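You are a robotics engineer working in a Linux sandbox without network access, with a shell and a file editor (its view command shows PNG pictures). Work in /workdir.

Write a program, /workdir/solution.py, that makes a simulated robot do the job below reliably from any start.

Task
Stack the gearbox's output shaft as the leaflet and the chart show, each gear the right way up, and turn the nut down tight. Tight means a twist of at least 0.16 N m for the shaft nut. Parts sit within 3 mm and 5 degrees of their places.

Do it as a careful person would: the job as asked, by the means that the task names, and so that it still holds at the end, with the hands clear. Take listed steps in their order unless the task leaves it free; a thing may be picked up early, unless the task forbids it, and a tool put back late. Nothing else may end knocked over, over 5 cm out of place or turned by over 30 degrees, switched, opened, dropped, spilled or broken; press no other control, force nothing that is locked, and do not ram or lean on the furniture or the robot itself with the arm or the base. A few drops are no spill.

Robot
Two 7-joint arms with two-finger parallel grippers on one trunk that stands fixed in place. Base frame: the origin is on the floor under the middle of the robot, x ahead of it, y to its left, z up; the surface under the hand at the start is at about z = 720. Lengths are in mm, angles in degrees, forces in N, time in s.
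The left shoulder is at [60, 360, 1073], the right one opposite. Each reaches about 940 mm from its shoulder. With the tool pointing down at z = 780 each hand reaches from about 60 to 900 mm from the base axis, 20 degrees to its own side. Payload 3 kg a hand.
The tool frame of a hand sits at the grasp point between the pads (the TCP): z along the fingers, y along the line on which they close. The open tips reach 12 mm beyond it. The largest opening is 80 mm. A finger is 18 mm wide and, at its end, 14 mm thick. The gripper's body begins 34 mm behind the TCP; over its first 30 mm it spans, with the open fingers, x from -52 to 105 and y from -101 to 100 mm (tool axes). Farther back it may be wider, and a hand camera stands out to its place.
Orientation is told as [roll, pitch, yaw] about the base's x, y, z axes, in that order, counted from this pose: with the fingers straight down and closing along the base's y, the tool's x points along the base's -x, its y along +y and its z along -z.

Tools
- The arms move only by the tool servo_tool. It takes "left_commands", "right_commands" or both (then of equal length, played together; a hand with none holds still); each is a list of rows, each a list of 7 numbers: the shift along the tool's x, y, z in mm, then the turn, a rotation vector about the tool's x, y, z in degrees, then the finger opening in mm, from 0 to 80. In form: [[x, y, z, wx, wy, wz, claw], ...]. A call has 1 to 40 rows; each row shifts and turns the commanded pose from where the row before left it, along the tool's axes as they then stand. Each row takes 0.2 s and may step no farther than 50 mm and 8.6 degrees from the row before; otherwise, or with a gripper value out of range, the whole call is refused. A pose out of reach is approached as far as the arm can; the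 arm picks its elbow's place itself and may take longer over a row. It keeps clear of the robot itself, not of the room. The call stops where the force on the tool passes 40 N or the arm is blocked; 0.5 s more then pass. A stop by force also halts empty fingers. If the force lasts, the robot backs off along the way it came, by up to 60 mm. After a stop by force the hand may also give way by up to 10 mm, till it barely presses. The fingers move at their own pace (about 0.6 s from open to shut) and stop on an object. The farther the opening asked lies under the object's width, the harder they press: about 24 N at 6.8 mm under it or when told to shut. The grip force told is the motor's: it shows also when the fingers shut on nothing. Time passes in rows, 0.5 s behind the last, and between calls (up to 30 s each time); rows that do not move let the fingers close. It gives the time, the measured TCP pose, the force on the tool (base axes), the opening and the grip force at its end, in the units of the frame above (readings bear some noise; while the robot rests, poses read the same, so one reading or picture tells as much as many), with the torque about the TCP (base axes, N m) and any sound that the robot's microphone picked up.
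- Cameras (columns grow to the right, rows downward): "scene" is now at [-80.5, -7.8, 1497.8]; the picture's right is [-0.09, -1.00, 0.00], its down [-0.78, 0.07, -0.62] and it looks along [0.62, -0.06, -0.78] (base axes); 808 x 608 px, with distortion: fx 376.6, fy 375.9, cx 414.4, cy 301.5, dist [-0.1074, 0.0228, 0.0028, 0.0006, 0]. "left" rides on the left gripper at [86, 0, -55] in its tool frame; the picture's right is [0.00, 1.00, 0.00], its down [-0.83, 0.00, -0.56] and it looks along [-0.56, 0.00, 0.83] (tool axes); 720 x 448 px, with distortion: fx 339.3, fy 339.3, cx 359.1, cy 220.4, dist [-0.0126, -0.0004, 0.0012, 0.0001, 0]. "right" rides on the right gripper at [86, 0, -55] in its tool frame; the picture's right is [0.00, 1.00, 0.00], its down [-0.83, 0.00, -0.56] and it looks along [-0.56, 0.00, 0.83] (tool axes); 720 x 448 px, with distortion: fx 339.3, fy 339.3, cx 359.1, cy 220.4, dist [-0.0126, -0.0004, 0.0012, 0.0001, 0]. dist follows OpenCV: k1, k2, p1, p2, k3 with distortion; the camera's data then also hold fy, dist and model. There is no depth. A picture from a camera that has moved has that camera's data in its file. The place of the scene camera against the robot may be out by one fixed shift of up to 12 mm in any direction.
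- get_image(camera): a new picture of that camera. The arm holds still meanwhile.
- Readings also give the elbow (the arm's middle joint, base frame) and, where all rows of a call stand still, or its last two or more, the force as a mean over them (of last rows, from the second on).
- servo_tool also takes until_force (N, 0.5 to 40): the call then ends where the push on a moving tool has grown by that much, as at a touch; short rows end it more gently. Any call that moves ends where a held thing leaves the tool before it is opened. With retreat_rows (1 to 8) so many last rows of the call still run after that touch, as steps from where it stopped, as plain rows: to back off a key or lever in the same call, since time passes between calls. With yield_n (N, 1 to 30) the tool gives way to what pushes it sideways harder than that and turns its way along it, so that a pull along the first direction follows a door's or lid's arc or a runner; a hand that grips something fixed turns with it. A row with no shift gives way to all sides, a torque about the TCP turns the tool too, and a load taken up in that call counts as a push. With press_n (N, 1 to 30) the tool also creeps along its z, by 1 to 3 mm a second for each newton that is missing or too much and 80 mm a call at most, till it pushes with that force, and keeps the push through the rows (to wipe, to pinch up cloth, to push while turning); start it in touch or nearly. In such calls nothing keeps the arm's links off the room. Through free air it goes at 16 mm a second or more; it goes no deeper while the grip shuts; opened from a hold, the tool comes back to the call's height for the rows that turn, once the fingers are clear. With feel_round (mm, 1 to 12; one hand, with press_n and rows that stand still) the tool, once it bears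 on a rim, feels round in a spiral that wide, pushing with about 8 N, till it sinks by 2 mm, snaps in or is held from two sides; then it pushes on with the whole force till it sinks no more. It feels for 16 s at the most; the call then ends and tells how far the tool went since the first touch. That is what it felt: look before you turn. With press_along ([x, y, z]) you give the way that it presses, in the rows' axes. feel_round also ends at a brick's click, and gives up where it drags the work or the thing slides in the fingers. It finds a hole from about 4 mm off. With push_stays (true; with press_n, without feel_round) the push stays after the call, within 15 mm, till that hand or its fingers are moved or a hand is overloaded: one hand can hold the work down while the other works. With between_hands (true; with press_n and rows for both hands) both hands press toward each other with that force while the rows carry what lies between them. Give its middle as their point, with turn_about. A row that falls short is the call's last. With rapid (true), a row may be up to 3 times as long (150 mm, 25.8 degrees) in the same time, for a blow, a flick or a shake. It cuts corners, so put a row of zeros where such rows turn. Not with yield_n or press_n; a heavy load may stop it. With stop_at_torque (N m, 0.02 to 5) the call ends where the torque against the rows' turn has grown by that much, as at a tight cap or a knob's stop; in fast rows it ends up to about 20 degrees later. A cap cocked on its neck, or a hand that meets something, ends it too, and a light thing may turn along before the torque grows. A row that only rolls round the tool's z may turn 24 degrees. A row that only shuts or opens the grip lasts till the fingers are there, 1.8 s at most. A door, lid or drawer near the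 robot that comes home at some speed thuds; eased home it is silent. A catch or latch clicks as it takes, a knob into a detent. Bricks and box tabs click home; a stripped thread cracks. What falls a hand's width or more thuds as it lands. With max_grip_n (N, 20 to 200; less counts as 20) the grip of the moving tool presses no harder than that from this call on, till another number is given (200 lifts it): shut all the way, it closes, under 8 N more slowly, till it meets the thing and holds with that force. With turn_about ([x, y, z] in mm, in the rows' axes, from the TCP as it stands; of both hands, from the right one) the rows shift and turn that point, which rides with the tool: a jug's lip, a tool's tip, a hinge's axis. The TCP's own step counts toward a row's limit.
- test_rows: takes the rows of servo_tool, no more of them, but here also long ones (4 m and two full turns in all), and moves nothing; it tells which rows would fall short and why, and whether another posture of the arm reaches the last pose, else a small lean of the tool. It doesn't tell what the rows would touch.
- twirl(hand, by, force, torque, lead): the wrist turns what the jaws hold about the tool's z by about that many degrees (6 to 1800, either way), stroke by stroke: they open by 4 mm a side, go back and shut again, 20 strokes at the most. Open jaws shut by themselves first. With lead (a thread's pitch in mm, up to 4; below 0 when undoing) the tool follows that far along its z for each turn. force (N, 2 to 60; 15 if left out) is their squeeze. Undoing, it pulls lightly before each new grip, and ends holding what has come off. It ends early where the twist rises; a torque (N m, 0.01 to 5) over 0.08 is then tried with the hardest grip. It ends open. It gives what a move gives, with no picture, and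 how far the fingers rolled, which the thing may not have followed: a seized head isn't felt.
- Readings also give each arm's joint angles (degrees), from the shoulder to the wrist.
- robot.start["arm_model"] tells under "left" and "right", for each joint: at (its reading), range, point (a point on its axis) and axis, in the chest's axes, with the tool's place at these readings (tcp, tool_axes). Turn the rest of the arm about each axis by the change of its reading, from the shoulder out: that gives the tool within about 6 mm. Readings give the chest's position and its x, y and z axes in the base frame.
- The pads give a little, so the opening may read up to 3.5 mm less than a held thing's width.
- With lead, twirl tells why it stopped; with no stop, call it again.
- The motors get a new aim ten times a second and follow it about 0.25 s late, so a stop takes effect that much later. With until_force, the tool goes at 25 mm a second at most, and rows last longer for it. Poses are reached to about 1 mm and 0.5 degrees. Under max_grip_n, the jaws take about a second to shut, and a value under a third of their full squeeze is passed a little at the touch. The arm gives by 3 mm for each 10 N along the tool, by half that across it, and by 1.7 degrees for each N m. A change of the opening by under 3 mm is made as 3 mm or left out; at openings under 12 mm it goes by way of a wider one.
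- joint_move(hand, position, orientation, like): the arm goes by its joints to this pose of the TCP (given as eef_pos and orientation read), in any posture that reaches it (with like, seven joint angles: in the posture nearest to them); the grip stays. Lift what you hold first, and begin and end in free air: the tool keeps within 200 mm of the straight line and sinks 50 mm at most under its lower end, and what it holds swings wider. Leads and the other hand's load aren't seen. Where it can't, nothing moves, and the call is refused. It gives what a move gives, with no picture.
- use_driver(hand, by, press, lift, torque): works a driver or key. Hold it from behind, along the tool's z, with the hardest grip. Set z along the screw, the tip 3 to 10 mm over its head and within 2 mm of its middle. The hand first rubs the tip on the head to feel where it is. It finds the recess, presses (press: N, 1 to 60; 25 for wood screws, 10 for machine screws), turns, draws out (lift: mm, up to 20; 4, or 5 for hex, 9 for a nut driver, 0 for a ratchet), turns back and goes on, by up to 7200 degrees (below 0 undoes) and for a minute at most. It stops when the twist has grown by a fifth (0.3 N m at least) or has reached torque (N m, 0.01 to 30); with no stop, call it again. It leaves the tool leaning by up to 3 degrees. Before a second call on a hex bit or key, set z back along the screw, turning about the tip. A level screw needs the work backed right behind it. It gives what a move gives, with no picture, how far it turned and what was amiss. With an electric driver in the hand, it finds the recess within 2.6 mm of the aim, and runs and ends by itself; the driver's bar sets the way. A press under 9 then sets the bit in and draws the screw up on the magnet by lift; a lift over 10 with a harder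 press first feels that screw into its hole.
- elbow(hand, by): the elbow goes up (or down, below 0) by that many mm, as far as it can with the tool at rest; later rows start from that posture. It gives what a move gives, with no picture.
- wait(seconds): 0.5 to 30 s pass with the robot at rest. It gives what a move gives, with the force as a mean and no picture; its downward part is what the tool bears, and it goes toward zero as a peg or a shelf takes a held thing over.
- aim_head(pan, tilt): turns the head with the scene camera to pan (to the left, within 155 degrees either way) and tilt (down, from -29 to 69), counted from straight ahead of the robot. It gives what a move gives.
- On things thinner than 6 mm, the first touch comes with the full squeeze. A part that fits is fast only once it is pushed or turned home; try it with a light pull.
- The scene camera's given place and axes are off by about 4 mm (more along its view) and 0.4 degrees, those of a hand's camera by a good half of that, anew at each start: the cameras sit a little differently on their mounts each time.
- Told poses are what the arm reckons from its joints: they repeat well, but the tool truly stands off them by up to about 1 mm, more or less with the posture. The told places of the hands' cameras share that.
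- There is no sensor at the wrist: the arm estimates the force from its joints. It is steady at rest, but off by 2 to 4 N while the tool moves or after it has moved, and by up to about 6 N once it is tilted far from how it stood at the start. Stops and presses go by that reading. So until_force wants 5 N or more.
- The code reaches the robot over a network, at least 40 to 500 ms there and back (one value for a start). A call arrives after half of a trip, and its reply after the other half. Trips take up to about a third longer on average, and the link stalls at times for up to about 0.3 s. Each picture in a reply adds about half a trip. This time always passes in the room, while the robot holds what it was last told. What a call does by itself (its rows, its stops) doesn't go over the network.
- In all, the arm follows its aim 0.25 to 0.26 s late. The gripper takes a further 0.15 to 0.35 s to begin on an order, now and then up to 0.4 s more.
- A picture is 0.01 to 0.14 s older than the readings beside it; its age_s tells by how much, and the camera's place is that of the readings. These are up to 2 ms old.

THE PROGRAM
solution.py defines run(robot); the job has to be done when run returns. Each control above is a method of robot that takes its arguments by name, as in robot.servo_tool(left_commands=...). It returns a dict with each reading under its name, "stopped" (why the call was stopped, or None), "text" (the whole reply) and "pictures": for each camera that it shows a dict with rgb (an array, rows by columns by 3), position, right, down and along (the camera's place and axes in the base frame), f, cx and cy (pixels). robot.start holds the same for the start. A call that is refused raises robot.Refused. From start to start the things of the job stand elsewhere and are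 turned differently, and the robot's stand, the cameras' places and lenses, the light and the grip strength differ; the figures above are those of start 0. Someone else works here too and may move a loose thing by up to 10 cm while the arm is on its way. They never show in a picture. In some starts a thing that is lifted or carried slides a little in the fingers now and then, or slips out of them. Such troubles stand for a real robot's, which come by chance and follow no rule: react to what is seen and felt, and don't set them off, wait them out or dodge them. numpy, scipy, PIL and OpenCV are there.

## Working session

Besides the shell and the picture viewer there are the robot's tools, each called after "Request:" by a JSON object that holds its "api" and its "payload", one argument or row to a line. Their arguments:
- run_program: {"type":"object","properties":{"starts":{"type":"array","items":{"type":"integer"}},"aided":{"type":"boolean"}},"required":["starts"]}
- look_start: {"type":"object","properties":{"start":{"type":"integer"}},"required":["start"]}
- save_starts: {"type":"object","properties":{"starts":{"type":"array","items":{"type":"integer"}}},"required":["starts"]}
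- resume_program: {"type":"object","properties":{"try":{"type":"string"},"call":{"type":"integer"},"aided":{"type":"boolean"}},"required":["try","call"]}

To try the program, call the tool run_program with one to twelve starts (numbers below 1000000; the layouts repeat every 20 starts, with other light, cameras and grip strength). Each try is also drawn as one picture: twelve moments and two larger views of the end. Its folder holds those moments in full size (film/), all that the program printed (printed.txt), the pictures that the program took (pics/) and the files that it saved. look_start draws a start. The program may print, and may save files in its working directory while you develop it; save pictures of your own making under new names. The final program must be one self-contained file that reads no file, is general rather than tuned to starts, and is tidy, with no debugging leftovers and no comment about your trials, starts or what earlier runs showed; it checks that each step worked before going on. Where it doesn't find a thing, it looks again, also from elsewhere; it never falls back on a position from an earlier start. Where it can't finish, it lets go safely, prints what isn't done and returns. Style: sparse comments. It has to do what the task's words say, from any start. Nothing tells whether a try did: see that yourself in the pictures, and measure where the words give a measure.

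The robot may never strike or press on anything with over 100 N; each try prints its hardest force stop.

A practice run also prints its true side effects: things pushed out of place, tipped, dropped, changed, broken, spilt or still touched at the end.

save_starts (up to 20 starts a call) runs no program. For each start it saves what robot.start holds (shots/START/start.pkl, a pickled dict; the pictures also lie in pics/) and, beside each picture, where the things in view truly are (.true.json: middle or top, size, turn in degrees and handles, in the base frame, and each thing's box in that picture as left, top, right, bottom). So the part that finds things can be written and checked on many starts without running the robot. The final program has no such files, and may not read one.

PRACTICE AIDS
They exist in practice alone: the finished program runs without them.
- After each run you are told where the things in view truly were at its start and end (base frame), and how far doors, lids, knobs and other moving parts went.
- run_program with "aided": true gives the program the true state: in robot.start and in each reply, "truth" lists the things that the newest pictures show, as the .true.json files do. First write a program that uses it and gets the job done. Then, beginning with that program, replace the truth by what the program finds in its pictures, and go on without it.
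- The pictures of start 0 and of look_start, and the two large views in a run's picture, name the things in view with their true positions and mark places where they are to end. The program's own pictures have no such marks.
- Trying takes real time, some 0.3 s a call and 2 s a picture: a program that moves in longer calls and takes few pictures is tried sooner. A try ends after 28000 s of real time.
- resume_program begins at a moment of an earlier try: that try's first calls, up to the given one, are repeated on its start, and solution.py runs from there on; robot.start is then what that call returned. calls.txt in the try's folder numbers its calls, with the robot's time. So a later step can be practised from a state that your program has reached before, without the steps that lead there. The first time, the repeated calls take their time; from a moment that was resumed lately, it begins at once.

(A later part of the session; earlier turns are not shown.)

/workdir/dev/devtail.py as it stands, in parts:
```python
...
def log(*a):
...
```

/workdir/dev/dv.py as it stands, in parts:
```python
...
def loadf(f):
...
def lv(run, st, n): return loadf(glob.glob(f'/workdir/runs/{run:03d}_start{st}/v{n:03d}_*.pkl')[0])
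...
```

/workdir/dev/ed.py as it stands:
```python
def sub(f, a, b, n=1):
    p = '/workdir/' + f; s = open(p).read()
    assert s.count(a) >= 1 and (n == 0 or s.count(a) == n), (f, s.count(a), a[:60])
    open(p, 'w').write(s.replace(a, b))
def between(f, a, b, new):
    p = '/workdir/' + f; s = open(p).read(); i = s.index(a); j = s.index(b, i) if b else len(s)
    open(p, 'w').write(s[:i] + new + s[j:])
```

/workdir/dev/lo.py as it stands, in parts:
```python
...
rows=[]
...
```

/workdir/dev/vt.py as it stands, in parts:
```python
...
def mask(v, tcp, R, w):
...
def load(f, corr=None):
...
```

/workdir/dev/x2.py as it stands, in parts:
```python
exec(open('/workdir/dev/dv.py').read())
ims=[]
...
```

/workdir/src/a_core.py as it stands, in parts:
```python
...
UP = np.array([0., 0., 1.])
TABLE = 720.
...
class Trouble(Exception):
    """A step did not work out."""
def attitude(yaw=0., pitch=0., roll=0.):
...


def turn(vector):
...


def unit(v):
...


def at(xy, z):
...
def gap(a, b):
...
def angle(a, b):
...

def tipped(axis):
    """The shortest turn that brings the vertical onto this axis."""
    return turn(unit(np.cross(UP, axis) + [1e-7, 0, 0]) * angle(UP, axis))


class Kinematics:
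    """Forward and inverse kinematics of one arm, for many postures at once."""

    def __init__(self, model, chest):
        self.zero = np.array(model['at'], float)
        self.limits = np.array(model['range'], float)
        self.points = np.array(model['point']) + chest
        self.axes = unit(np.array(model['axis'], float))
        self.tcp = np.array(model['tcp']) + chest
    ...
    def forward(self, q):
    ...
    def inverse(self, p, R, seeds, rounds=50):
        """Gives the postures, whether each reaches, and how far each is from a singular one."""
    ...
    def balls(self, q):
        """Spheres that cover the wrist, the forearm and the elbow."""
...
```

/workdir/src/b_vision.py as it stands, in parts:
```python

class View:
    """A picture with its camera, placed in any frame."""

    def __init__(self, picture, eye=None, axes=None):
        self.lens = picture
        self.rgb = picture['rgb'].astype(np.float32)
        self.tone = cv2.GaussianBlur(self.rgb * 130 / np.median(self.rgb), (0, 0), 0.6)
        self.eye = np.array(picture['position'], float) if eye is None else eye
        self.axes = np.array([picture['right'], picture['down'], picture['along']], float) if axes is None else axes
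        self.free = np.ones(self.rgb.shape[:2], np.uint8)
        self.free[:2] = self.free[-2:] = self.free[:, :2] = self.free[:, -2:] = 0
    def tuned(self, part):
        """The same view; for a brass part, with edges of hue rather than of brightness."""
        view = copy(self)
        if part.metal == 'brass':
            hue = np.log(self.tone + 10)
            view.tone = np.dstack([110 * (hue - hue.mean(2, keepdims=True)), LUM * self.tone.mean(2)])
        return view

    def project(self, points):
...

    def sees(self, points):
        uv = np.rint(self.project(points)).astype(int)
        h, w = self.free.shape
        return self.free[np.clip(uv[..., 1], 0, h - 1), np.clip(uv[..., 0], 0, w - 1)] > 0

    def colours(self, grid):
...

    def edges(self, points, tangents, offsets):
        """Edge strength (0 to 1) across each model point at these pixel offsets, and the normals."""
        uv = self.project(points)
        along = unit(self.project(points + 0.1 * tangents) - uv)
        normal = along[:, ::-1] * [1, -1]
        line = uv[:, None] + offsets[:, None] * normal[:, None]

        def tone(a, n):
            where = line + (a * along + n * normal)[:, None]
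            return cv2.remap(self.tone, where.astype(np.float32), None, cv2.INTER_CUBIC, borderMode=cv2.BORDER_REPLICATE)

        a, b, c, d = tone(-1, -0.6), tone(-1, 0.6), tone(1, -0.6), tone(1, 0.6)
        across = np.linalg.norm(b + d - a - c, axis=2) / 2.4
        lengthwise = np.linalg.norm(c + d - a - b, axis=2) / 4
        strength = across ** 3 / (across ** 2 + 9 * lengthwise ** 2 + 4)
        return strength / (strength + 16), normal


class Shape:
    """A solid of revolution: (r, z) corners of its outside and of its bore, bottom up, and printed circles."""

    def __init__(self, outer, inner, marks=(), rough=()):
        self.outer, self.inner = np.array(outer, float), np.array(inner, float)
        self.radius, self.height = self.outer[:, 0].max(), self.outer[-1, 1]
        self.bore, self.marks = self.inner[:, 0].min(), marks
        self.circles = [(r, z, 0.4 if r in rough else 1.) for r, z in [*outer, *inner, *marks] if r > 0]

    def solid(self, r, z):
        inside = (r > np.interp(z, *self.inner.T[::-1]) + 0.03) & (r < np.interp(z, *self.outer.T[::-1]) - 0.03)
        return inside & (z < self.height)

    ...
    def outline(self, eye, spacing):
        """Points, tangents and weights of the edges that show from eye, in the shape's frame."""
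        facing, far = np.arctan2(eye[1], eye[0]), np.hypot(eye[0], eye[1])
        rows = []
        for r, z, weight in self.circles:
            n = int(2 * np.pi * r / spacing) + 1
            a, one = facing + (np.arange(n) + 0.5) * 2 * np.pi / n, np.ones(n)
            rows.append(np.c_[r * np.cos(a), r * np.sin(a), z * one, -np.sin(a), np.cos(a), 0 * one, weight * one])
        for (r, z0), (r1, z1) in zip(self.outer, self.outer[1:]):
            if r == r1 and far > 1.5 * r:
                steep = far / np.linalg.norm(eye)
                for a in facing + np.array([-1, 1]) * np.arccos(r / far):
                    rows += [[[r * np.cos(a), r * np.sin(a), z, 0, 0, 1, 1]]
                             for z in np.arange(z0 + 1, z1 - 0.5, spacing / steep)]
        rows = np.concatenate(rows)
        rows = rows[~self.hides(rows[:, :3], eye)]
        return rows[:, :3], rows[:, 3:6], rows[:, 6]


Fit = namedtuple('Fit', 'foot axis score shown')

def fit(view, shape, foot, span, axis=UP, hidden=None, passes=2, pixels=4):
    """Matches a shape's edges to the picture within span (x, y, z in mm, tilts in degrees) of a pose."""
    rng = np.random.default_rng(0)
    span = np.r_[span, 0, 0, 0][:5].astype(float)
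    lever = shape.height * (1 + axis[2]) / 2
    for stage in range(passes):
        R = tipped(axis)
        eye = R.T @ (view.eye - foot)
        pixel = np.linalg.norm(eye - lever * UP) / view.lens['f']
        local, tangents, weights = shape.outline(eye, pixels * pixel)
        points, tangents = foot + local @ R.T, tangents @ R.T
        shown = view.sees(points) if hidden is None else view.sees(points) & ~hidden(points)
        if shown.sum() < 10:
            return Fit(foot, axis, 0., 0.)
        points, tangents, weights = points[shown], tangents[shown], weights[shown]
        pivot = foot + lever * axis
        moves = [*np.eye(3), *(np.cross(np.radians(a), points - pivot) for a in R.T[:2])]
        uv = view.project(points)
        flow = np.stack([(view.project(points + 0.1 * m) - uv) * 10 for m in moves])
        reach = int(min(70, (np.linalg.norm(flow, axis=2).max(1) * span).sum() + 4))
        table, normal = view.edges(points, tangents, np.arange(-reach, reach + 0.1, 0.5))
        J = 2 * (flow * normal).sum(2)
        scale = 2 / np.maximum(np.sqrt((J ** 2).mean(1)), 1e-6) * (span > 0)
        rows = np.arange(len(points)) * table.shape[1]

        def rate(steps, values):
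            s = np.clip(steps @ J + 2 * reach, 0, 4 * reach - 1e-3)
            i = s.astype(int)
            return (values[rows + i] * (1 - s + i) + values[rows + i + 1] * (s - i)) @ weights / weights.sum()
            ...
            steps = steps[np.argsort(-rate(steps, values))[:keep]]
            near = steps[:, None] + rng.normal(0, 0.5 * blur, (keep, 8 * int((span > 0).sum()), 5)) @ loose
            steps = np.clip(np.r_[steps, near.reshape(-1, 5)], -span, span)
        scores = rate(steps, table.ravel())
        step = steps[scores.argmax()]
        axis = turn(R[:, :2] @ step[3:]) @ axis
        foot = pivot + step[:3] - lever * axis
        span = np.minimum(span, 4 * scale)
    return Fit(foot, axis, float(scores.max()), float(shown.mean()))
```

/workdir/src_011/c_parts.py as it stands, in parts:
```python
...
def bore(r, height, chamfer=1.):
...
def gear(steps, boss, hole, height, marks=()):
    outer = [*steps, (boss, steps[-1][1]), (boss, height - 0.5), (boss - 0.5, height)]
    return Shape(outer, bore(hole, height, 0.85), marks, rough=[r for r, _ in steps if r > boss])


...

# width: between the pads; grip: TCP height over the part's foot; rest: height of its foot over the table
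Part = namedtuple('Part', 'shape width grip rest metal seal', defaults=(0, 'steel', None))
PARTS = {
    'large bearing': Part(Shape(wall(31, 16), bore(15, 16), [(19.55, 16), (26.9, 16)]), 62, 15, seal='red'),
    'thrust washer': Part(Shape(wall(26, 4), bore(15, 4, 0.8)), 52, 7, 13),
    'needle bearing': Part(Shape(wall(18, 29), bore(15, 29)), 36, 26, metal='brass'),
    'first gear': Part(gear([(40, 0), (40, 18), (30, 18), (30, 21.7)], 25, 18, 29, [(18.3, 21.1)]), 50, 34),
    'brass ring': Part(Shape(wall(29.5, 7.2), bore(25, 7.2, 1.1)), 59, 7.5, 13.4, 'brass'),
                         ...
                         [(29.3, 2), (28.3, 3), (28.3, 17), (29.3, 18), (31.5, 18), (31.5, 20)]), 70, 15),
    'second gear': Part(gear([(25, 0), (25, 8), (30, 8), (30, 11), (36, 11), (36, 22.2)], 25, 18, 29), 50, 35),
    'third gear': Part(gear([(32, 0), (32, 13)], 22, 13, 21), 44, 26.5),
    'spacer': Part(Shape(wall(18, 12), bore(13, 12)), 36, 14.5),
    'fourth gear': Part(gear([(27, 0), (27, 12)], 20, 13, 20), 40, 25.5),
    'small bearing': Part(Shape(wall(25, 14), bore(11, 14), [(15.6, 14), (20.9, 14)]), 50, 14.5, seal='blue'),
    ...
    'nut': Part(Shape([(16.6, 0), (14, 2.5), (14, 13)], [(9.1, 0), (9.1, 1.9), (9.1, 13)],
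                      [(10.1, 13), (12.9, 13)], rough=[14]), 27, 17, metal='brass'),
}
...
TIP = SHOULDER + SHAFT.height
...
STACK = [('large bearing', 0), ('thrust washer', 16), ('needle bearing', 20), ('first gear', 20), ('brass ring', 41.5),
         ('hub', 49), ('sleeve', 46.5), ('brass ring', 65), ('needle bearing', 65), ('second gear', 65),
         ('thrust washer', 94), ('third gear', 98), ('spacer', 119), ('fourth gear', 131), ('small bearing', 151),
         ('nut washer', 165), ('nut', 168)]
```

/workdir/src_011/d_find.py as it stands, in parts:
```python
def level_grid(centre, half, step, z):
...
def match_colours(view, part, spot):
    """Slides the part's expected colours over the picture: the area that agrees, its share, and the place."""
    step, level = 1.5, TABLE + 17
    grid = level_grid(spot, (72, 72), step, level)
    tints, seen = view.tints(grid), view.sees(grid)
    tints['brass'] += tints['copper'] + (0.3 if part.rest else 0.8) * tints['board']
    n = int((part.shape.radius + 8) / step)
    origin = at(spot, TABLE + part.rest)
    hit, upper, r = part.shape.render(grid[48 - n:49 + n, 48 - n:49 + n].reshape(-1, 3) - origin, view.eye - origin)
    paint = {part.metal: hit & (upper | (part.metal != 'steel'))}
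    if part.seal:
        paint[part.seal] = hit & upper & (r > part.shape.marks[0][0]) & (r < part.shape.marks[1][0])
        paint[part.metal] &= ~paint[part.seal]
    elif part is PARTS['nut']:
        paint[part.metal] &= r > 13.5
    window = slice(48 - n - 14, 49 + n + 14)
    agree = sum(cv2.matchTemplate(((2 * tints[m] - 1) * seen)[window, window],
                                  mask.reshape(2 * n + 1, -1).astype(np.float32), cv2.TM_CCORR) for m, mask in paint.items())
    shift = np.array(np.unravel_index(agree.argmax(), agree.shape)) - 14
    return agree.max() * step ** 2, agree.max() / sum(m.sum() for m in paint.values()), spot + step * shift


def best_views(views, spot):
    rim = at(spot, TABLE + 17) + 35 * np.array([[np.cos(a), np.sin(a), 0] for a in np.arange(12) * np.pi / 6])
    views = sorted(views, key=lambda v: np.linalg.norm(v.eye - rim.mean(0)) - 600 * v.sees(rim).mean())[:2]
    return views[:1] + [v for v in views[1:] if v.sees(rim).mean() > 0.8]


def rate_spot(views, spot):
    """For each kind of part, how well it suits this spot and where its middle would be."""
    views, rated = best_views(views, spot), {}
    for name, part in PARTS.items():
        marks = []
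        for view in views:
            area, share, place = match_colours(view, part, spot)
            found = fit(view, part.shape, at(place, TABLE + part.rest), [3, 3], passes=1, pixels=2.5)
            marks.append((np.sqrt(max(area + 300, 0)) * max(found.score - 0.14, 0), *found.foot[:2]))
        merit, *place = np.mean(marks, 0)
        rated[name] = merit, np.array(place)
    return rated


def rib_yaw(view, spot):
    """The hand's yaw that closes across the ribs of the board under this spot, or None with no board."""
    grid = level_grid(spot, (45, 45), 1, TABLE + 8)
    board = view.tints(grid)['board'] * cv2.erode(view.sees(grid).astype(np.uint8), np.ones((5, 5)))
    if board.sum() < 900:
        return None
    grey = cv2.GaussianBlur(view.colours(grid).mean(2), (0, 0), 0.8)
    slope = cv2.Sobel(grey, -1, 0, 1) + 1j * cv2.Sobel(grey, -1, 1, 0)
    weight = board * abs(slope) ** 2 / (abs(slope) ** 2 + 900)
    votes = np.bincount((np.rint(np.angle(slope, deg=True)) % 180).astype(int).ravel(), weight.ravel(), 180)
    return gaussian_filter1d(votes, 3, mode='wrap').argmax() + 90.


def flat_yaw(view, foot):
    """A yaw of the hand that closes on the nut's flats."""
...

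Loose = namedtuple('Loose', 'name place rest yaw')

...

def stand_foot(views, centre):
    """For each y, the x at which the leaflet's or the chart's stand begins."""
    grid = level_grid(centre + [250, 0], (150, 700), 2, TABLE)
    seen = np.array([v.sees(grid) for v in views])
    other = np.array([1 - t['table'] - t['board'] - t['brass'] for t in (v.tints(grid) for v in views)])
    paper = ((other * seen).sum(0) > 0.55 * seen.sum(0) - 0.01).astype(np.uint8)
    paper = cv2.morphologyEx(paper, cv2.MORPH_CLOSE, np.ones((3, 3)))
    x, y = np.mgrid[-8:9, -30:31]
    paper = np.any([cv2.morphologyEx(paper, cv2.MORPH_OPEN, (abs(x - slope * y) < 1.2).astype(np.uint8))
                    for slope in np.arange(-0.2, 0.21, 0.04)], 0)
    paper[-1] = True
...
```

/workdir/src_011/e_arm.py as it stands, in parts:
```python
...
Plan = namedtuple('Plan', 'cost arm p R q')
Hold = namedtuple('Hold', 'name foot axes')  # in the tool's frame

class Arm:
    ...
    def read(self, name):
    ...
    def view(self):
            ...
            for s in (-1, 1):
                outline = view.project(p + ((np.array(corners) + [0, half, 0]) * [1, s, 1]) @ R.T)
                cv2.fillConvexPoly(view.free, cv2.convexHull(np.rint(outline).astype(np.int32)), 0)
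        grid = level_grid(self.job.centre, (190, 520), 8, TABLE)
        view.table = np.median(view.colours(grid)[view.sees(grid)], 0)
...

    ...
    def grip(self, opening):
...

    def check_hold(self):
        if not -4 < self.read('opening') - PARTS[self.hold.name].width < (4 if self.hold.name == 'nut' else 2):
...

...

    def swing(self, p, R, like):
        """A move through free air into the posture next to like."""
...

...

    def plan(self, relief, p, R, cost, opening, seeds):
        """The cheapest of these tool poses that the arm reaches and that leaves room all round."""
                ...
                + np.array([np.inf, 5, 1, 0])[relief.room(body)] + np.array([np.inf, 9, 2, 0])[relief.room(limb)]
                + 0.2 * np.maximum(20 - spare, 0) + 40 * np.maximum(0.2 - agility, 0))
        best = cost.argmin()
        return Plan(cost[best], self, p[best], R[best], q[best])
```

View /workdir/v/a.png

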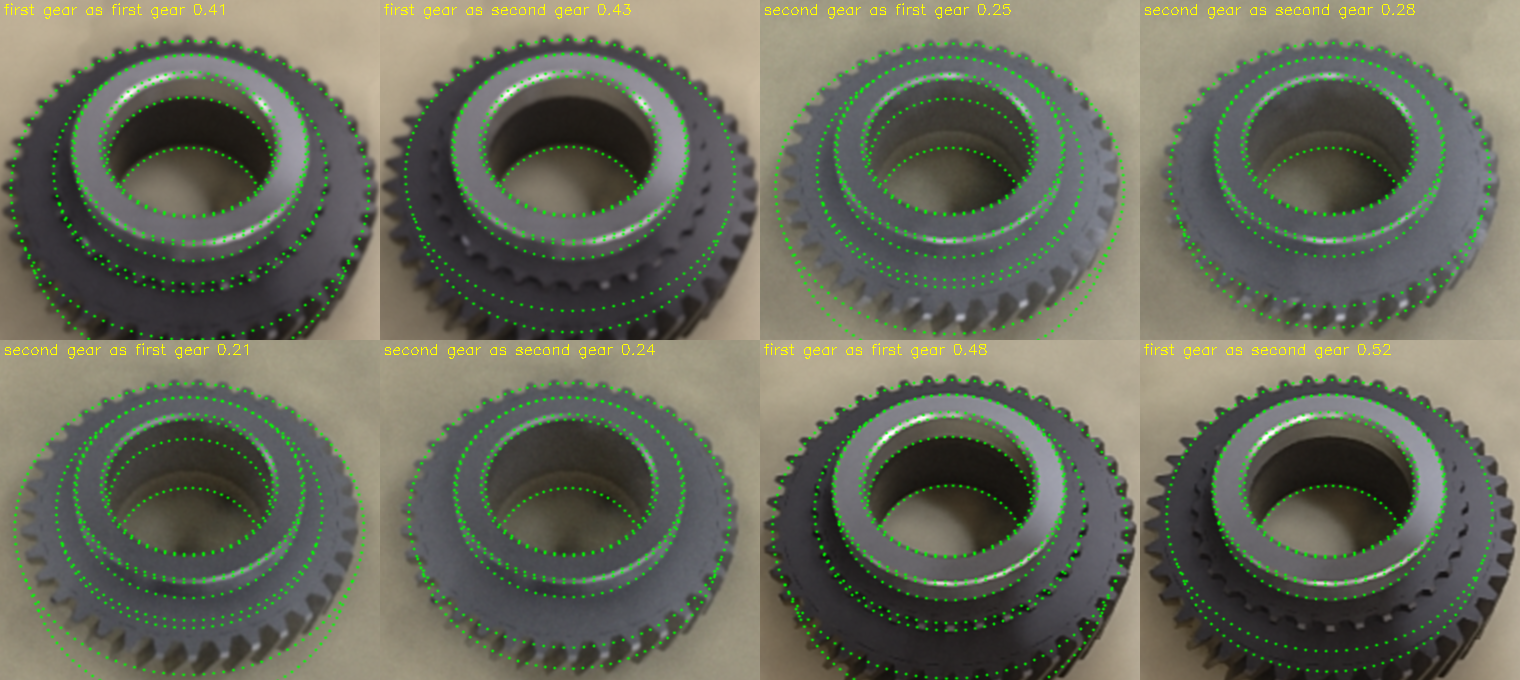

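```bash
cd /workdir && cat > /tmp/e.py <<'EOF'
exec(open('/workdir/dev/ed.py').read())
f='src/b_vision.py'
sub(f, 'LUM * self', '0.2 * self')
sub(f, 'def edges(self, points, tangents, offsets):', 'def edges(self, points, tangents, offsets, toothed=False):')
sub(f, '"""Edge strength (0 to 1) across each model point at these pixel offsets, and the normals."""', '"""Strength (0 to 1) of the edge or the teeth at these pixel offsets from each point, and the normals."""')
sub(f, '''        return strength / (strength + 16), normal''', '''        strength[toothed] = TK * lengthwise[toothed] ** 3 / (lengthwise[toothed] ** 2 + TN_)
        return strength / (strength + 16), normal''')
sub(f, 'marks=(), rough=()):', 'marks=(), rough=(), teeth=()):')
sub(f, '''        self.circles = [(r, z, 0.4 if r in rough else 1.) for r, z in [*outer, *inner, *marks] if r > 0]
''', '''        self.circles = [(r, z, 0.4 if r in rough else 1., 0) for r, z in [*outer, *inner, *marks] if r > 0]
        self.circles += [(r, z, TW, 1) for r, z in teeth]
''')
sub(f, '''"""Points, tangents and weights of the edges that show from eye, in the shape's frame."""''', '''"""The edges that show from eye, in the shape's frame: points, tangents, weights and which are teeth."""''')
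sub(f, 'for r, z, weight in self.circles:', 'for r, z, weight, toothed in self.circles:')
sub(f, '''            a, one = facing + (np.arange(n) + 0.5) * 2 * np.pi / n, np.ones(n)
            rows.append(np.c_[r * np.cos(a), r * np.sin(a), z * one, -np.sin(a), np.cos(a), 0 * one, weight * one])
''', '''            a = facing + (np.arange(n) + 0.5) * 2 * np.pi / n
            rows.append(np.stack(np.broadcast_arrays(r * np.cos(a), r * np.sin(a), z, -np.sin(a), np.cos(a), 0, weight, toothed), 1))
''')
sub(f, 'z, 0, 0, 1, 1]]', 'z, 0, 0, 1, 1, 0]]')
sub(f, 'rows[:, 3:6], rows[:, 6]', 'rows[:, 3:6], rows[:, 6], rows[:, 7] > 0')
sub(f, 'local, tangents, weights = shape', 'local, tangents, weights, toothed = shape')
sub(f, 'np.arange(-reach, reach + 0.1, 0.5))', 'np.arange(-reach, reach + 0.1, 0.5), toothed[shown])')
f='src/c_parts.py'
sub(f, '''    return Shape(outer, bore(hole, height, 0.85), marks, rough=[r for r, _ in steps if r > boss])''',
'''    rims = [(r, z) for r, z in steps if r > boss]
    return Shape(outer, bore(hole, height, 0.85), marks, [r for r, _ in rims], [(r - TD, z) for r, z in rims])''')
open('/workdir/src/a_tmp.py','w').write("import os\nTK, TN_, TW, TD = map(float, os.environ.get('TP', '3,9,1.5,1.7').split(','))\n")
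EOF
python3 /tmp/e.py; cat dev/pl3.py | head -12; cat > dev/x3.py <<'EOF'
exec(open('/workdir/dev/dv.py').read())
G=('first gear','second gear','third gear','fourth gear')
res={}
for f in sorted(glob.glob('/workdir/runs/01[01]_start*/v*_0[39]_pick.pkl')+glob.glob('/workdir/runs/01[01]_start*/v*_1[13]_pick.pkl')+glob.glob('/workdir/runs/011_start*/v0[01]?_00_overlook.pkl')):
    v = loadf(f)
    for t in v.d['truth']:
        if t['name'] not in G or t['tilt']: continue
        c = at(t['centre'], TABLE); dist = np.linalg.norm(v.eye-c)
        if 'pick' in f and (t['name'] != STACK[v.d['done']][0] or gap(c, v.d['pose'][0]) > 10) or dist > 470 or not v.sees(c + 40*np.r_[np.eye(3),-np.eye(3)[:2]]).all(): continue
        s = [fit(v, PARTS[n].shape, c, [3,3], pixels=2.5).score for n in G] + [fit(v, PARTS[n].shape, c+PARTS[n].shape.height*UP, [3,3], -UP, pixels=2.5).score for n in G]
        res.setdefault((t['name'], 'pick' in f), []).append(s)
for k in sorted(res):
    a=np.array(res[k]); own=a[:,G.index(k[0])]; print(k, len(a), f'{own.mean():.2f}', (a/own[:,None]).max(0))
EOF
for p in 3,9,0.001,1.7 3,9,1.5,1.7 4,16,2,2.2; do echo $p; TP=$p OMP_NUM_THREADS=1 python3 dev/x3.py; done
```

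```text
exec(open('/workdir/dev/vt.py').read())
exec(open('/workdir/dev/pl.py').read().split("if __name__")[0])
ims=[]
for st in map(int, sys.argv[1:]):
    j = mk(st); views = [load(f) for f in glob.glob(f'/workdir/runs/009_start{st}/sv_*.pkl')]
    j.stands = stand_foot(views, j.centre); out = []
    for k, (n, _) in enumerate(STACK[:-1]):
        th = min((t for t in j.loose if t.name == n), key=lambda t: gap(t.place, j.centre))
        if th.rest or th.place[0] > j.centre[0] + 100:
            p = j.plan_pick(th, k); out.append(f"{n[:6]} {np.interp(th.place[1], *j.stands) - th.place[0]:.0f}:{p.cost:.0f}")
        j.loose = [t for t in j.loose if t is not th]
    print(st, out)
3,9,0.001,1.7
('first gear', False) 12 0.52 [1.   1.08 0.77 0.71 0.9  0.93 0.57 0.72]
('first gear', True) 6 0.42 [1.   1.07 0.5  0.62 0.78 1.   0.43 0.52]
('fourth gear', False) 10 0.39 [0.61 0.64 0.93 1.   0.77 0.76 1.32 1.22]
('fourth gear', True) 3 0.30 [0.32 0.36 0.76 1.   0.31 0.34 1.12 1.13]
('second gear', False) 12 0.41 [1.02 1.   0.86 0.91 1.12 0.97 0.67 0.62]
('second gear', True) 4 0.28 [0.88 1.   0.51 0.87 1.04 0.92 0.42 0.4 ]
('third gear', False) 10 0.37 [0.63 0.65 1.   0.93 0.73 0.68 1.3  1.12]
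('third gear', True) 3 0.29 [0.38 0.43 1.   0.64 0.38 0.41 1.13 1.22]
3,9,1.5,1.7
('first gear', False) 12 0.44 [1.   0.97 0.79 0.85 1.18 0.76 0.7  0.74]
('first gear', True) 6 0.31 [1.   1.08 0.67 0.8  1.13 0.92 0.67 0.58]
('fourth gear', False) 10 0.39 [0.73 0.74 1.02 1.   0.73 0.76 1.15 1.2 ]
('fourth gear', True) 3 0.27 [0.41 0.42 0.76 1.   0.4  0.46 0.97 1.27]
('second gear', False) 12 0.43 [0.86 1.   0.75 0.7  1.01 0.82 0.72 0.55]
('second gear', True) 4 0.25 [1.08 1.   0.56 0.95 0.97 0.84 0.72 0.5 ]
('third gear', False) 10 0.37 [0.68 0.78 1.   0.8  0.7  0.85 1.31 0.89]
('third gear', True) 3 0.25 [0.48 0.59 1.   0.58 0.52 0.68 1.36 1.12]
4,16,2,2.2
('first gear', False) 12 0.41 [1.   1.04 0.84 0.9  1.36 0.81 0.82 0.87]
('first gear', True) 6 0.27 [1.   1.11 0.82 0.87 1.48 1.   0.76 0.7 ]
('fourth gear', False) 10 0.37 [0.69 0.88 1.08 1.   0.86 0.83 1.31 1.24]
('fourth gear', True) 3 0.23 [0.47 0.53 0.97 1.   0.48 0.59 1.13 1.5 ]
('second gear', False) 12 0.39 [0.99 1.   0.83 0.85 1.14 0.86 0.84 0.66]
('second gear', True) 4 0.21 [1.27 1.   0.65 1.07 1.04 0.89 0.83 0.63]
('third gear', False) 10 0.34 [1.   1.1  1.   0.92 0.81 1.12 1.3  1.02]
('third gear', True) 3 0.22 [0.59 0.76 1.   0.65 0.64 0.89 1.77 1.22]
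```

```bash
cd /workdir && cat > /tmp/e.py <<'EOF'
exec(open('/workdir/dev/ed.py').read())
f='src/b_vision.py'
sub(f, "'foot axis score shown'", "'foot axis score length'")
sub(f, "float(shown.mean()))", "float(weights.sum() * pixels * pixel))")
sub('dev/x3.py', '.score for', '[2:] for', 2)
between('dev/x3.py', 'for k in sorted', None, '''for s0 in (0.08, 0.14):
  print('s0', s0)
  for k in sorted(res):
    a=np.array(res[k]); a=(a[...,0]-s0)*a[...,1]; own=a[:,G.index(k[0])]; r=(a/own[:,None]).max(0); i=G.index(k[0]); print(k[0][:3], int(k[1]), f'{own.min():.0f} up {np.delete(r[:4],i).max():.2f} inv {r[4+i]:.2f}', end=' | ')
  print()
''')
EOF
python3 /tmp/e.py; for p in 3,9,0.001,1.7 3,9,0.7,1.7 3,9,1.5,1.7; do echo $p; TP=$p OMP_NUM_THREADS=1 python3 dev/x3.py; done
```

```text
3,9,0.001,1.7
s0 0.08
fir 0 368 up 0.89 inv 0.43 | fir 1 289 up 0.89 inv 0.37 | fou 0 137 up 0.97 inv 0.66 | fou 1 103 up 0.69 inv 0.60 | sec 0 201 up 1.27 inv 0.92 | sec 1 132 up 1.02 inv 0.82 | thi 0 146 up 0.85 inv 0.70 | thi 1 114 up 0.43 inv 0.59 | 
s0 0.14
fir 0 307 up 0.90 inv 0.42 | fir 1 230 up 0.90 inv 0.34 | fou 0 98 up 0.94 inv 0.71 | fou 1 65 up 0.50 inv 0.65 | sec 0 155 up 1.28 inv 0.92 | sec 1 83 up 0.94 inv 0.78 | thi 0 105 up 0.83 inv 0.76 | thi 1 73 up 0.24 inv 0.64 | 
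3,9,0.7,1.7
s0 0.08
fir 0 398 up 0.77 inv 0.54 | fir 1 295 up 0.86 inv 0.37 | fou 0 137 up 0.95 inv 0.74 | fou 1 108 up 0.71 inv 0.60 | sec 0 244 up 1.18 inv 0.90 | sec 1 138 up 1.22 inv 0.83 | thi 0 173 up 0.86 inv 0.82 | thi 1 131 up 0.40 inv 0.56 | 
s0 0.14
fir 0 320 up 0.77 inv 0.54 | fir 1 221 up 0.88 inv 0.32 | fou 0 91 up 0.89 inv 0.77 | fou 1 65 up 0.46 inv 0.60 | sec 0 185 up 1.14 inv 0.87 | sec 1 80 up 1.17 inv 0.74 | thi 0 123 up 0.67 inv 0.91 | thi 1 83 up 0.16 inv 0.56 | 
3,9,1.5,1.7
s0 0.08
fir 0 432 up 0.69 inv 0.65 | fir 1 304 up 0.83 inv 0.67 | fou 0 138 up 1.13 inv 0.81 | fou 1 114 up 0.73 inv 0.96 | sec 0 277 up 1.17 inv 0.90 | sec 1 145 up 1.51 inv 0.78 | thi 0 202 up 0.91 inv 0.93 | thi 1 151 up 0.48 inv 0.99 | 
s0 0.14
fir 0 336 up 0.69 inv 0.68 | fir 1 213 up 0.86 inv 0.71 | fou 0 85 up 1.16 inv 0.85 | fou 1 65 up 0.40 inv 1.18 | sec 0 209 up 1.10 inv 0.87 | sec 1 77 up 1.66 inv 0.62 | thi 0 144 up 0.68 inv 1.03 | thi 1 93 up 0.15 inv 1.21 | 
```

```bash
cd /workdir && cat > /tmp/e.py <<'EOF'
exec(open('/workdir/dev/ed.py').read())
import os, shutil
f='src/b_vision.py'
sub(f, ', offsets, toothed=False):', ', offsets):')
sub(f, '"""Strength (0 to 1) of the edge or the teeth at these pixel offsets from each point, and the normals."""', '"""Edge strength (0 to 1) across each model point at these pixel offsets, and the normals."""')
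sub(f, '        strength[toothed] = TK * lengthwise[toothed] ** 3 / (lengthwise[toothed] ** 2 + TN_)\n', '')
sub(f, ', teeth=()):', '):')
sub(f, "1., 0) for r, z in", "1.) for r, z in")
sub(f, "        self.circles += [(r, z, TW, 1) for r, z in teeth]\n", "")
sub(f, '''"""The edges that show from eye, in the shape's frame: points, tangents, weights and which are teeth."""''', '''"""Points, tangents and weights of the edges that show from eye, in the shape's frame."""''')
sub(f, 'weight, toothed in', 'weight in'); sub(f, 'weight, toothed), 1', 'weight), 1'); sub(f, '1, 1, 0]]', '1, 1]]'); sub(f, ', rows[:, 7] > 0', '')
sub(f, 'weights, toothed =', 'weights ='); sub(f, ', toothed[shown])', ')')
shutil.copy('/workdir/src_011/c_parts.py', '/workdir/src/c_parts.py'); os.remove('/workdir/src/a_tmp.py')
EOF
python3 /tmp/e.py; cat > dev/x4.py <<'EOF'
exec(open('/workdir/dev/vt.py').read())
G={'first gear':((33,18),(22,29)),'second gear':((29,22.2),(22,29)),'third gear':((25.5,13),(18,21)),'fourth gear':((22,12),(17,20))}
a=np.arange(0,6.28,.2)
for st in (1,3,5,7,10,12,13,17,18,19):
    vs=[load(f) for f in glob.glob(f'/workdir/runs/009_start{st}/sv_*.pkl')]; s=f'{st} {vs[0].table.round()}'
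    for n in G:
        t=next(t for v in vs for t in v.truth if t['name']==n); v=best_views(vs, np.array(t['centre'][:2]))[0]
        f=fit(v,PARTS[n].shape,at(t['centre'],720),[6,6])
        b=[np.median(v.colours((f.foot+np.c_[r*np.cos(a),r*np.sin(a),z+0*a])[None])[0].mean(1))/v.table.mean() for r,z in G[n]]
        s+=f' | {b[0]:.2f} {b[1]:.2f}'
    print(s)
EOF
python3 dev/x4.py
```

```text
1 [178. 168. 144.] | 0.66 1.17 | 0.71 0.77 | 0.54 0.59 | 0.66 0.70
3 [167. 160. 138.] | 0.51 0.91 | 0.76 0.82 | 0.39 0.49 | 0.82 0.89
5 [175. 170. 143.] | 0.50 0.85 | 0.76 0.81 | 0.42 0.50 | 0.77 0.84
7 [141. 138. 121.] | 0.76 1.36 | 0.80 0.84 | 0.48 0.53 | 0.99 1.02
10 [182. 174. 149.] | 0.48 0.82 | 0.68 0.71 | 0.55 0.57 | 0.89 0.90
12 [185. 181. 152.] | 0.75 1.43 | 0.67 0.72 | 0.41 0.46 | 0.68 0.74
13 [159. 173. 167.] | 0.58 0.99 | 0.74 0.78 | 0.43 0.47 | 0.91 0.96
17 [143. 141. 123.] | 0.49 0.85 | 0.73 0.79 | 0.37 0.43 | 0.63 0.50
18 [183. 174. 146.] | 0.55 0.93 | 0.67 0.72 | 0.44 0.47 | 0.67 0.73
19 [211. 192. 157.] | 0.54 0.93 | 0.76 0.81 | 0.55 0.56 | 0.82 0.87
```

```bash
cd /workdir && cat > /tmp/e.py <<'EOF'
exec(open('/workdir/dev/ed.py').read())
between('src/a_core.py', 'def tipped(', 'class Kinematics', '''def tipped(axis, start=UP):
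    """The shortest turn that brings start onto this axis."""
    return turn(unit(np.cross(start, axis) + [1e-7, 0, 0]) * angle(start, axis))


def circle(centre, radius):
    a = np.arange(12) * np.pi / 6
    return centre + radius * np.c_[np.cos(a), np.sin(a), 0 * a]


''')
f='src/b_vision.py'
sub(f, '''

class View:''', '''

def edge_strength(across, lengthwise):
    strength = across ** 3 / (across ** 2 + 9 * lengthwise ** 2 + 4)
    return strength / (strength + 16)


class View:''')
between(f, "        across = np.linalg.norm(b + d", "\n\nclass Shape", '''        return edge_strength(np.linalg.norm(b + d - a - c, axis=2) / 2.4, np.linalg.norm(c + d - a - b, axis=2) / 4), normal

    def edge_maps(self, slack):
        """For twelve directions in the picture, the strength of such edges within so many pixels."""
        gx, gy = cv2.Sobel(self.tone, -1, 1, 0, scale=1 / 8), cv2.Sobel(self.tone, -1, 0, 1, scale=1 / 8)
        slopes = [np.linalg.norm(gx * np.cos(a) + gy * np.sin(a), axis=2) for a in np.arange(12) * np.pi / 12]
        maps = [maximum_filter(edge_strength(slopes[i - 6], slopes[i]), int(1.5 * slack) | 1) for i in range(12)]
        return np.array([cv2.GaussianBlur(m, (0, 0), 0.6 * slack) for m in maps], np.float32)
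''')
sub(f, '''    def sees(self, points):''', '''    def mask(self, points):
        cv2.fillConvexPoly(self.free, cv2.convexHull(np.rint(self.project(points)).astype(np.int32)), 0)

    def sees(self, points):''')
sub(f, '''Fit = namedtuple('Fit', 'foot axis score length')
''', '''Fit = namedtuple('Fit', 'foot axis score evidence')
''')
sub(f, "float(weights.sum() * pixels * pixel))", "float((scores.max() - 0.14) * weights.sum() * pixels * pixel))")
sub(f, '''    def solid(self, r, z):''', '''    def lowest(self, axis):
        """The height of the lowest point over the foot, with the shape lying along this axis."""
        return (self.outer @ [-np.hypot(*axis[:2]), axis[2]]).min()

    def solid(self, r, z):''')

f='src/c_parts.py'
between(f, "# width: between", "PARTS = {", '''# width: between the pads; grip: TCP height over the foot; rest: height of the foot on a ribbed board;
# shade: brightness of a gear's face against its boss; under: width, grip and offset when taken upside down
Part = namedtuple('Part', 'shape width grip rest metal seal shade under', defaults=(0, 'steel', None, None, None))
''')
sub(f, "[(18.3, 21.1)]), 50, 34),", "[(18.3, 21.1)]), 50, 34,\n                       shade=0.56, under=(24, 26, 27.5)),")
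sub(f, "25, 18, 29), 50, 35),", "25, 18, 29), 50, 35,\n                        shade=0.94, under=(50, 34, 0)),")
sub(f, "44, 26.5),", "44, 26.5, under=(63, 22, 0)),")
sub(f, "40, 25.5),", "40, 25.5, under=(53, 22, 0)),")
sub(f, "27, 17, metal='brass'),", "28, 17, metal='brass', under=(31, 18, 0)),")

f='src/d_find.py'
between(f, "    rim = at(spot", "    views = sorted", "    rim = circle(at(spot, TABLE + 17), 35)\n")
sub(f, '''            marks.append((np.sqrt(max(area + 300, 0)) * max(found.score - 0.14, 0), *found.foot[:2]))
''', '''            merit = np.sqrt(max(area + 300, 0)) * max(found.score - 0.14, 0)
            if part.shade:
                rings = np.array([circle(found.foot + 21 * UP, 31), circle(found.foot + 29 * UP, 22)])
                face, boss = np.median(view.colours(rings).sum(2), 1) + 1
                merit *= np.exp(-(np.log(face / boss / part.shade) / 0.5) ** 2)
            marks.append((merit, *found.foot[:2]))
''')
sub(f, "area, share, place =", "area, place =")
sub(f, "the area that agrees, its share, and the place", "the area that agrees, and the place")
sub(f, "agree.max() / sum(m.sum() for m in paint.values()), ", "")
sub(f, "def rib_yaw(", '''def changed_spots(before, after, centre):
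    """The places where something lies that did not lie there before."""
    grid = level_grid(centre, (330, 750), 2, TABLE + 12)
    change, weight = 0, 1e-12
    for old, new in zip(before, after):
        a, b = (np.log((view.colours(grid) + 8) / (view.table + 8)) for view in (old, new))
        tints = new.tints(grid)
        near = (old.sees(grid) & new.sees(grid)) * (400 / np.linalg.norm(grid - new.eye, axis=2)) ** 6
        differs = np.linalg.norm(cv2.GaussianBlur(a - b, (0, 0), 1), axis=2) > 0.16
        change, weight = change + near * differs * (1 - tints['table'] - tints['board']), weight + near
    heat = cv2.GaussianBlur(change / weight, (0, 0), 8)
    i, j = np.nonzero((heat == maximum_filter(heat, 21)) & (heat > 0.04))
    return [grid[i[k], j[k]] for k in np.argsort(-heat[i, j])]


def find_pose(view, part, spot, reach):
    """The likeliest poses of a part that lies any way up and shows within reach of this spot."""
    shape, ray = part.shape, unit(view.eye - spot)
    maps = view.edge_maps(1.3 * view.lens['f'] / np.linalg.norm(view.eye - spot))
    maps = ((maps - 0.12) * view.free).ravel()
    h, w = view.free.shape
    shifts = level_grid((0, 0), (reach, reach), 1.5, 0).reshape(-1, 3)
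    slide = np.rint(view.project(spot + shifts) - view.project(spot)).astype(int) @ [1, w]
    axes = [turn([0, 0, yaw]) @ turn([0, tilt, 0]) @ UP for tilt in range(0, 181 if part.under else 91, 10)
            for yaw in np.linspace(0, 360, int(30 * np.sin(np.radians(tilt))) + 1, endpoint=False)]
    guesses = []
    for axis in axes:
        R, to_foot = tipped(axis), -shape.height / 2 * axis
        local, tangents, weights = shape.outline(R.T @ (view.eye - spot - to_foot), 4)
        best = []
        for lift in range(0, 31 if abs(axis[2]) > 0.75 else 13, 6):
            foot = spot + to_foot + ray * (TABLE + lift - shape.lowest(axis) - spot[2] - to_foot[2]) / ray[2]
            uv = view.project(foot + local @ R.T)
            du, dv = (view.project(foot + (local + 0.1 * tangents) @ R.T) - uv).T
            cells = np.rint(np.arctan2(dv, du) * 12 / np.pi).astype(int) % 12 * h * w + np.rint(uv).astype(int) @ [1, w]
            votes = maps.take(slide[:, None] + cells, mode='clip') @ weights
            best.append((votes.max(), foot + shifts[votes.argmax()], axis))
        guesses.append(max(best, key=lambda guess: guess[0]))
    guesses.sort(key=lambda guess: (abs(guess[2][2]) < 0.999, -guess[0]))
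    fits = [fit(view, shape, foot, [3, 3, 4, 7, 7], axis, pixels=2.5) for _, foot, axis in guesses[:14]]
    return sorted(fits, key=lambda found: -found.evidence)


def rib_yaw(''')
between(f, "Loose = namedtuple", "def stand_foot", '''class Loose(namedtuple('Loose', 'name foot axis ribs flats', defaults=(UP, None, 0.))):
    """A part on the table, with the yaws that close across its board's ribs and on its flats."""

    @property
    def part(self):
        return PARTS[self.name]

    @property
    def middle(self):
        return self.foot + self.part.shape.height / 2 * self.axis

    @property
    def fallen(self):
        return self.axis[2] < 1 or (self.ribs is None and self.foot[2] > TABLE)

    @property
    def handle(self):
        """The part as the hand takes it, with the width, grip and offset for that."""
        if self.part.under and self.axis[2] < -0.35:
            return self.flipped(), *self.part.under
        return self, self.part.width, self.part.grip, 0

    def flipped(self):
        return self._replace(foot=2 * self.middle - self.foot, axis=-self.axis)


def describe(view, name, place):
    """A part that stands upright at this place."""
    part, foot = PARTS[name], at(place, TABLE)
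    if name == 'nut':
        return Loose(name, foot, flats=flat_yaw(view, fit(view, part.shape, foot, [3, 3]).foot))
    ribs = rib_yaw(view, place) if part.rest else None
    if ribs is not None:
        return Loose(name, foot + part.rest * UP, ribs=ribs)
    if part.rest:
        ray = view.eye - foot
        foot = fit(view, part.shape, at(foot - ray * part.rest / (ray[2] - part.rest), TABLE), [5, 5]).foot
    return Loose(name, foot)


def grasps(thing):
    """Ways to take a thing: the tool's pose and a cost."""
    (name, foot, axis, ribs, flats), width, grip, offset = thing.handle
    for yaw in range(0, 360, 10 if ribs is not None else 60 if name == 'nut' and not thing.fallen else 15):
        height, cost = max(grip, 13.5), 0
        if ribs is not None:
            along, across = abs(np.sin(np.radians(yaw))), abs(np.cos(np.radians(yaw)))
            if width / 2 * across - 9 * along > 12.5:
                height, cost = grip, 2 * along
            elif across < 0.25:
                cost = 4.5 + across
            else:
                continue
        for pitch in (0, -13, 13, -26, 26, -39, 39, 52, 70, 90):
            R = tipped(axis) @ attitude(yaw + (ribs or flats), pitch)
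            lean, corner = angle(R[:, 2], -UP), 12 * (np.cos(np.radians(pitch)) - 1) + 9 * abs(np.sin(np.radians(pitch)))
            back = max(thing.part.shape.radius - 31, 0) * (pitch > 60)
            if lean < 55 and abs(R[2, 1]) < 0.35:
                yield (foot + (height + corner) * axis + offset * R[:, 1] - back * R[:, 2], R,
                       cost + 6 * (pitch != 0) + (abs(pitch) + lean) / 12 + 8 * abs(R[2, 1]))


def follow(p, R, old, new):
    """A tool pose, carried along with a thing."""
    Q = tipped(new.axis, old.axis) @ turn([0, 0, (new.flats - old.flats + 30) % 60 - 30])
    return new.middle + Q @ (p - old.middle), Q @ R


''')

f='src/e_arm.py'
sub(f, "'name foot axes')", "'name foot axis width')")
between(f, "                outline = view.project(", "        grid = level_grid(self.job", "                view.mask(p + ((np.array(corners) + [0, half, 0]) * [1, s, 1]) @ R.T)\n")
between(f, "    def check_hold", "    def swing", '''    def take(self, thing):
        (p, R), width = self.pose, thing.handle[1]
        self.grip(0)
        self.hold = Hold(thing.name, R.T @ (thing.foot - p), R.T @ thing.axis, width)
        log('grip', self.read('opening'), self.read('grasp_force'), self.read('force'), self.hold.foot, self.read('joint angles').round())
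        self.check_hold()

    def check_hold(self):
        if abs(self.read('opening') - self.hold.width + 0.5) > 4:
            raise Trouble(f'the {self.hold.name} is not in the fingers')

    def held(self):
        p, R = self.pose
        return Loose(self.hold.name, p + R @ self.hold.foot, R @ self.hold.axis)

''')
sub(f, '''    def plan(self, relief''', '''    def plan_sideways(self, relief, p, R):
        """The same as plan, for poses with the tool about level."""
        p, R = np.repeat(p, 400 // len(p), 0), np.repeat(R, 400 // len(p), 0)
        spread = self.job.rng.uniform(-1, 1, (len(p), 7)) * [40, 20, 40, 20, 150, 50, 130]
        seeds = self.kin.inverse(p, R, self.posture + [0, 25, 0, 0, 0, 20, -45] + spread)[0]
        return self.plan(relief, p, R, np.linalg.norm(seeds - self.posture, axis=1) / 100, 80, seeds)

    def plan(self, relief''')
sub(f, "40 * np.maximum(0.2 - agility, 0))", "40 * np.maximum(0.2 - agility, 0)\n                + self.job.setbacks * (R[:, :, 0] @ self.job.rng.normal(0, 0.7, 3)))")
EOF
python3 /tmp/e.py; python3 dev/m.py v/a.png 1 1 runs/011_start0/film.png >/dev/null; dev/lg 011 0 'TROUB|plan hub|look|stock' | tail -14; ls runs/011_start0/ | grep pkl | tail -32 | tr '\n' ' '
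```

```text
[254 v39] look [(needle bearing, (12.9)), (large bearing, (0.0))] [-0.18 -1.3]
[277 v43] look [(second gear, (16.8)), (first gear, (16.5))] [-0.61 -0.17]
[311 v47] look [(brass ring, (12.8)), (large bearing, (0.0))] [-0.9 1.1]
[333 v50] plan hub [60.52 113.98] left 0.14 [0. 0. 15.] [24. 42. -0. 113. -0. 25. 39.]
[337 v51] look [(hub, (10.6)), (thrust washer, (2.3))] [0.31 0.46]
[345 v51] TROUBLE stopped in row 4 (left hand): the held thing left the tool; the commanded pose is now the measured one
[365 v57] stock 12 12 [18.91 11.36 11.1 8.83 14.9 13.13 13.4 6.06 9.08 12.5 8.58 4.57]
[365 v57] plan hub [62.28 113.18] left 0.95 [0. 0. 15.] [41. 44. -16. 112. 24. 28. 23.]
[378 v58] look [(hub, (10.1)), (thrust washer, (2.4))] [-0.86 0.32]
[386 v58] TROUBLE stopped in row 6 (left hand): the held thing left the tool; the commanded pose is now the measured one
[407 v64] stock 12 12 [10.66 11.28 10.84 8.65 14.46 9.45 12.97 6.25 9.2 12.3 8.38 4.39]
[407 v64] plan hub [80.75 71.75] left 2.76 [0. 0. -150.] [27. 46. -0. 104. -0. 30. -123.]
[420 v65] look [(hub, (12.0)), (thrust washer, (3.1))] [-0.89 -1.75]
[422 v65] TROUBLE stopped in row 3 (left hand): the arm was blocked; the commanded pose is now the measured one
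v034_02_overlook.pkl v035_02_overlook.pkl v036_02_overlook.pkl v037_02_overlook.pkl v038_02_overlook.pkl v039_02_pick.pkl v040_02_measure_hold.pkl v041_02_measure_hold.pkl v042_02_add.pkl v043_03_pick.pkl v044_03_measure_hold.pkl v045_03_measure_hold.pkl v046_03_add.pkl v047_04_pick.pkl v048_04_measure_hold.pkl v049_04_measure_hold.pkl v050_04_add.pkl v051_05_pick.pkl v052_05_overlook.pkl v053_05_overlook.pkl v054_05_overlook.pkl v055_05_overlook.pkl v056_05_overlook.pkl v057_05_overlook.pkl v058_05_pick.pkl v059_05_overlook.pkl v060_05_overlook.pkl v061_05_overlook.pkl v062_05_overlook.pkl v063_05_overlook.pkl v064_05_overlook.pkl v065_05_pick.pkl 
```

```bash
cd /workdir && ls runs/011_start0/film; tail -8 runs/011_start0/calls.txt; ls runs/011_start0/pics | tail -4; python3 - <<'EOF'
exec(open('/workdir/dev/dv.py').read())
s=pickle.load(open('/workdir/shots/0/start.pkl','rb'))
k=Kinematics(s['arm_model']['left'], np.array(s['chest position']))
q=np.array([27,46,0,104,0,30,-123.])
t,R,P,A=k.forward(q); c,r=k.balls(q)
v=lv(11,0,65); print(t, v.d['shaft'], v.d['pose'][0]); print(P[0]); print(np.c_[c[0]-at(v.d['shaft'],TIP), r])
EOF
```

```text
00_0s.png
01_24s.png
02_41s.png
03_75s.png
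04_98s.png
05_125s.png
06_152s.png
07_191s.png
08_241s.png
09_299s.png
10_351s.png
11_431s.png
265 417.9 s joint_move
266 419.6 s servo_tool
267 419.8 s get_image
268 422.0 s servo_tool
269 423.3 s servo_tool
270 426.2 s servo_tool
271 427.1 s servo_tool
272 430.4 s joint_move
302_right.json
302_right.png
307_left.json
307_left.png
[[626.57  70.92 734.88]] [545.06  -0.57 748.32] [625.6  71.8 809.7]
[[  59.9   359.8  1073.  ]
 [  59.9   359.8  1073.  ]
 [ 262.45  256.56 1292.54]
 [ 313.46  230.55 1233.18]
 [ 548.17  110.97  941.89]
 [ 548.17  110.97  941.89]
 [ 626.57   70.94  834.88]]
[[   3.11  111.54    9.59   60.  ]
 [  39.49  182.79    9.58   56.  ]
 [   6.13  205.4    78.86   42.  ]
 [ -40.88  201.3   148.15   52.  ]
 [ -94.89  161.48  200.11   62.  ]
 [-130.53  179.64  269.4    62.  ]
 [-231.59  231.12  300.88   85.  ]
 [  78.82   72.89   44.59   54.  ]
 [  78.82   72.89   -5.41   52.  ]]
```

```bash
cd /workdir && cat src/a_core.py > solution.py && cat >> solution.py <<'EOF'

def run(robot):
    def show(tag): print(tag, rep['stopped'], rep['left_eef_pos'], rep['left_force'], rep['left_moment'], rep['left_joint angles'])
    rep = robot.joint_move(hand='left', position=[625.6, 71.8, 1020], orientation=[0, 0, -150], like=[27, 20, 0, 104, 0, 56, -123]); show('jm')
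    rep = robot.servo_tool(left_commands=[[0, 0, 42, 0, 0, 0, 66]] * 5); show('down')
    for i in range(12):
        rep = robot.servo_tool(left_commands=[[0, 0, 2.5, 0, 0, 0, 66]] * 2, until_force=8)
        if rep['stopped'] or i % 3 == 2: show(i)
        if rep['stopped']: break
    robot.get_image(camera='scene')
    robot.joint_move(hand='right', position=[600, -260, 900], orientation=[0, 110, -90], like=[0, 30, 0, 100, -90, 90, 0])
    robot.get_image(camera='right')
EOF
```

```text
(no output)
```

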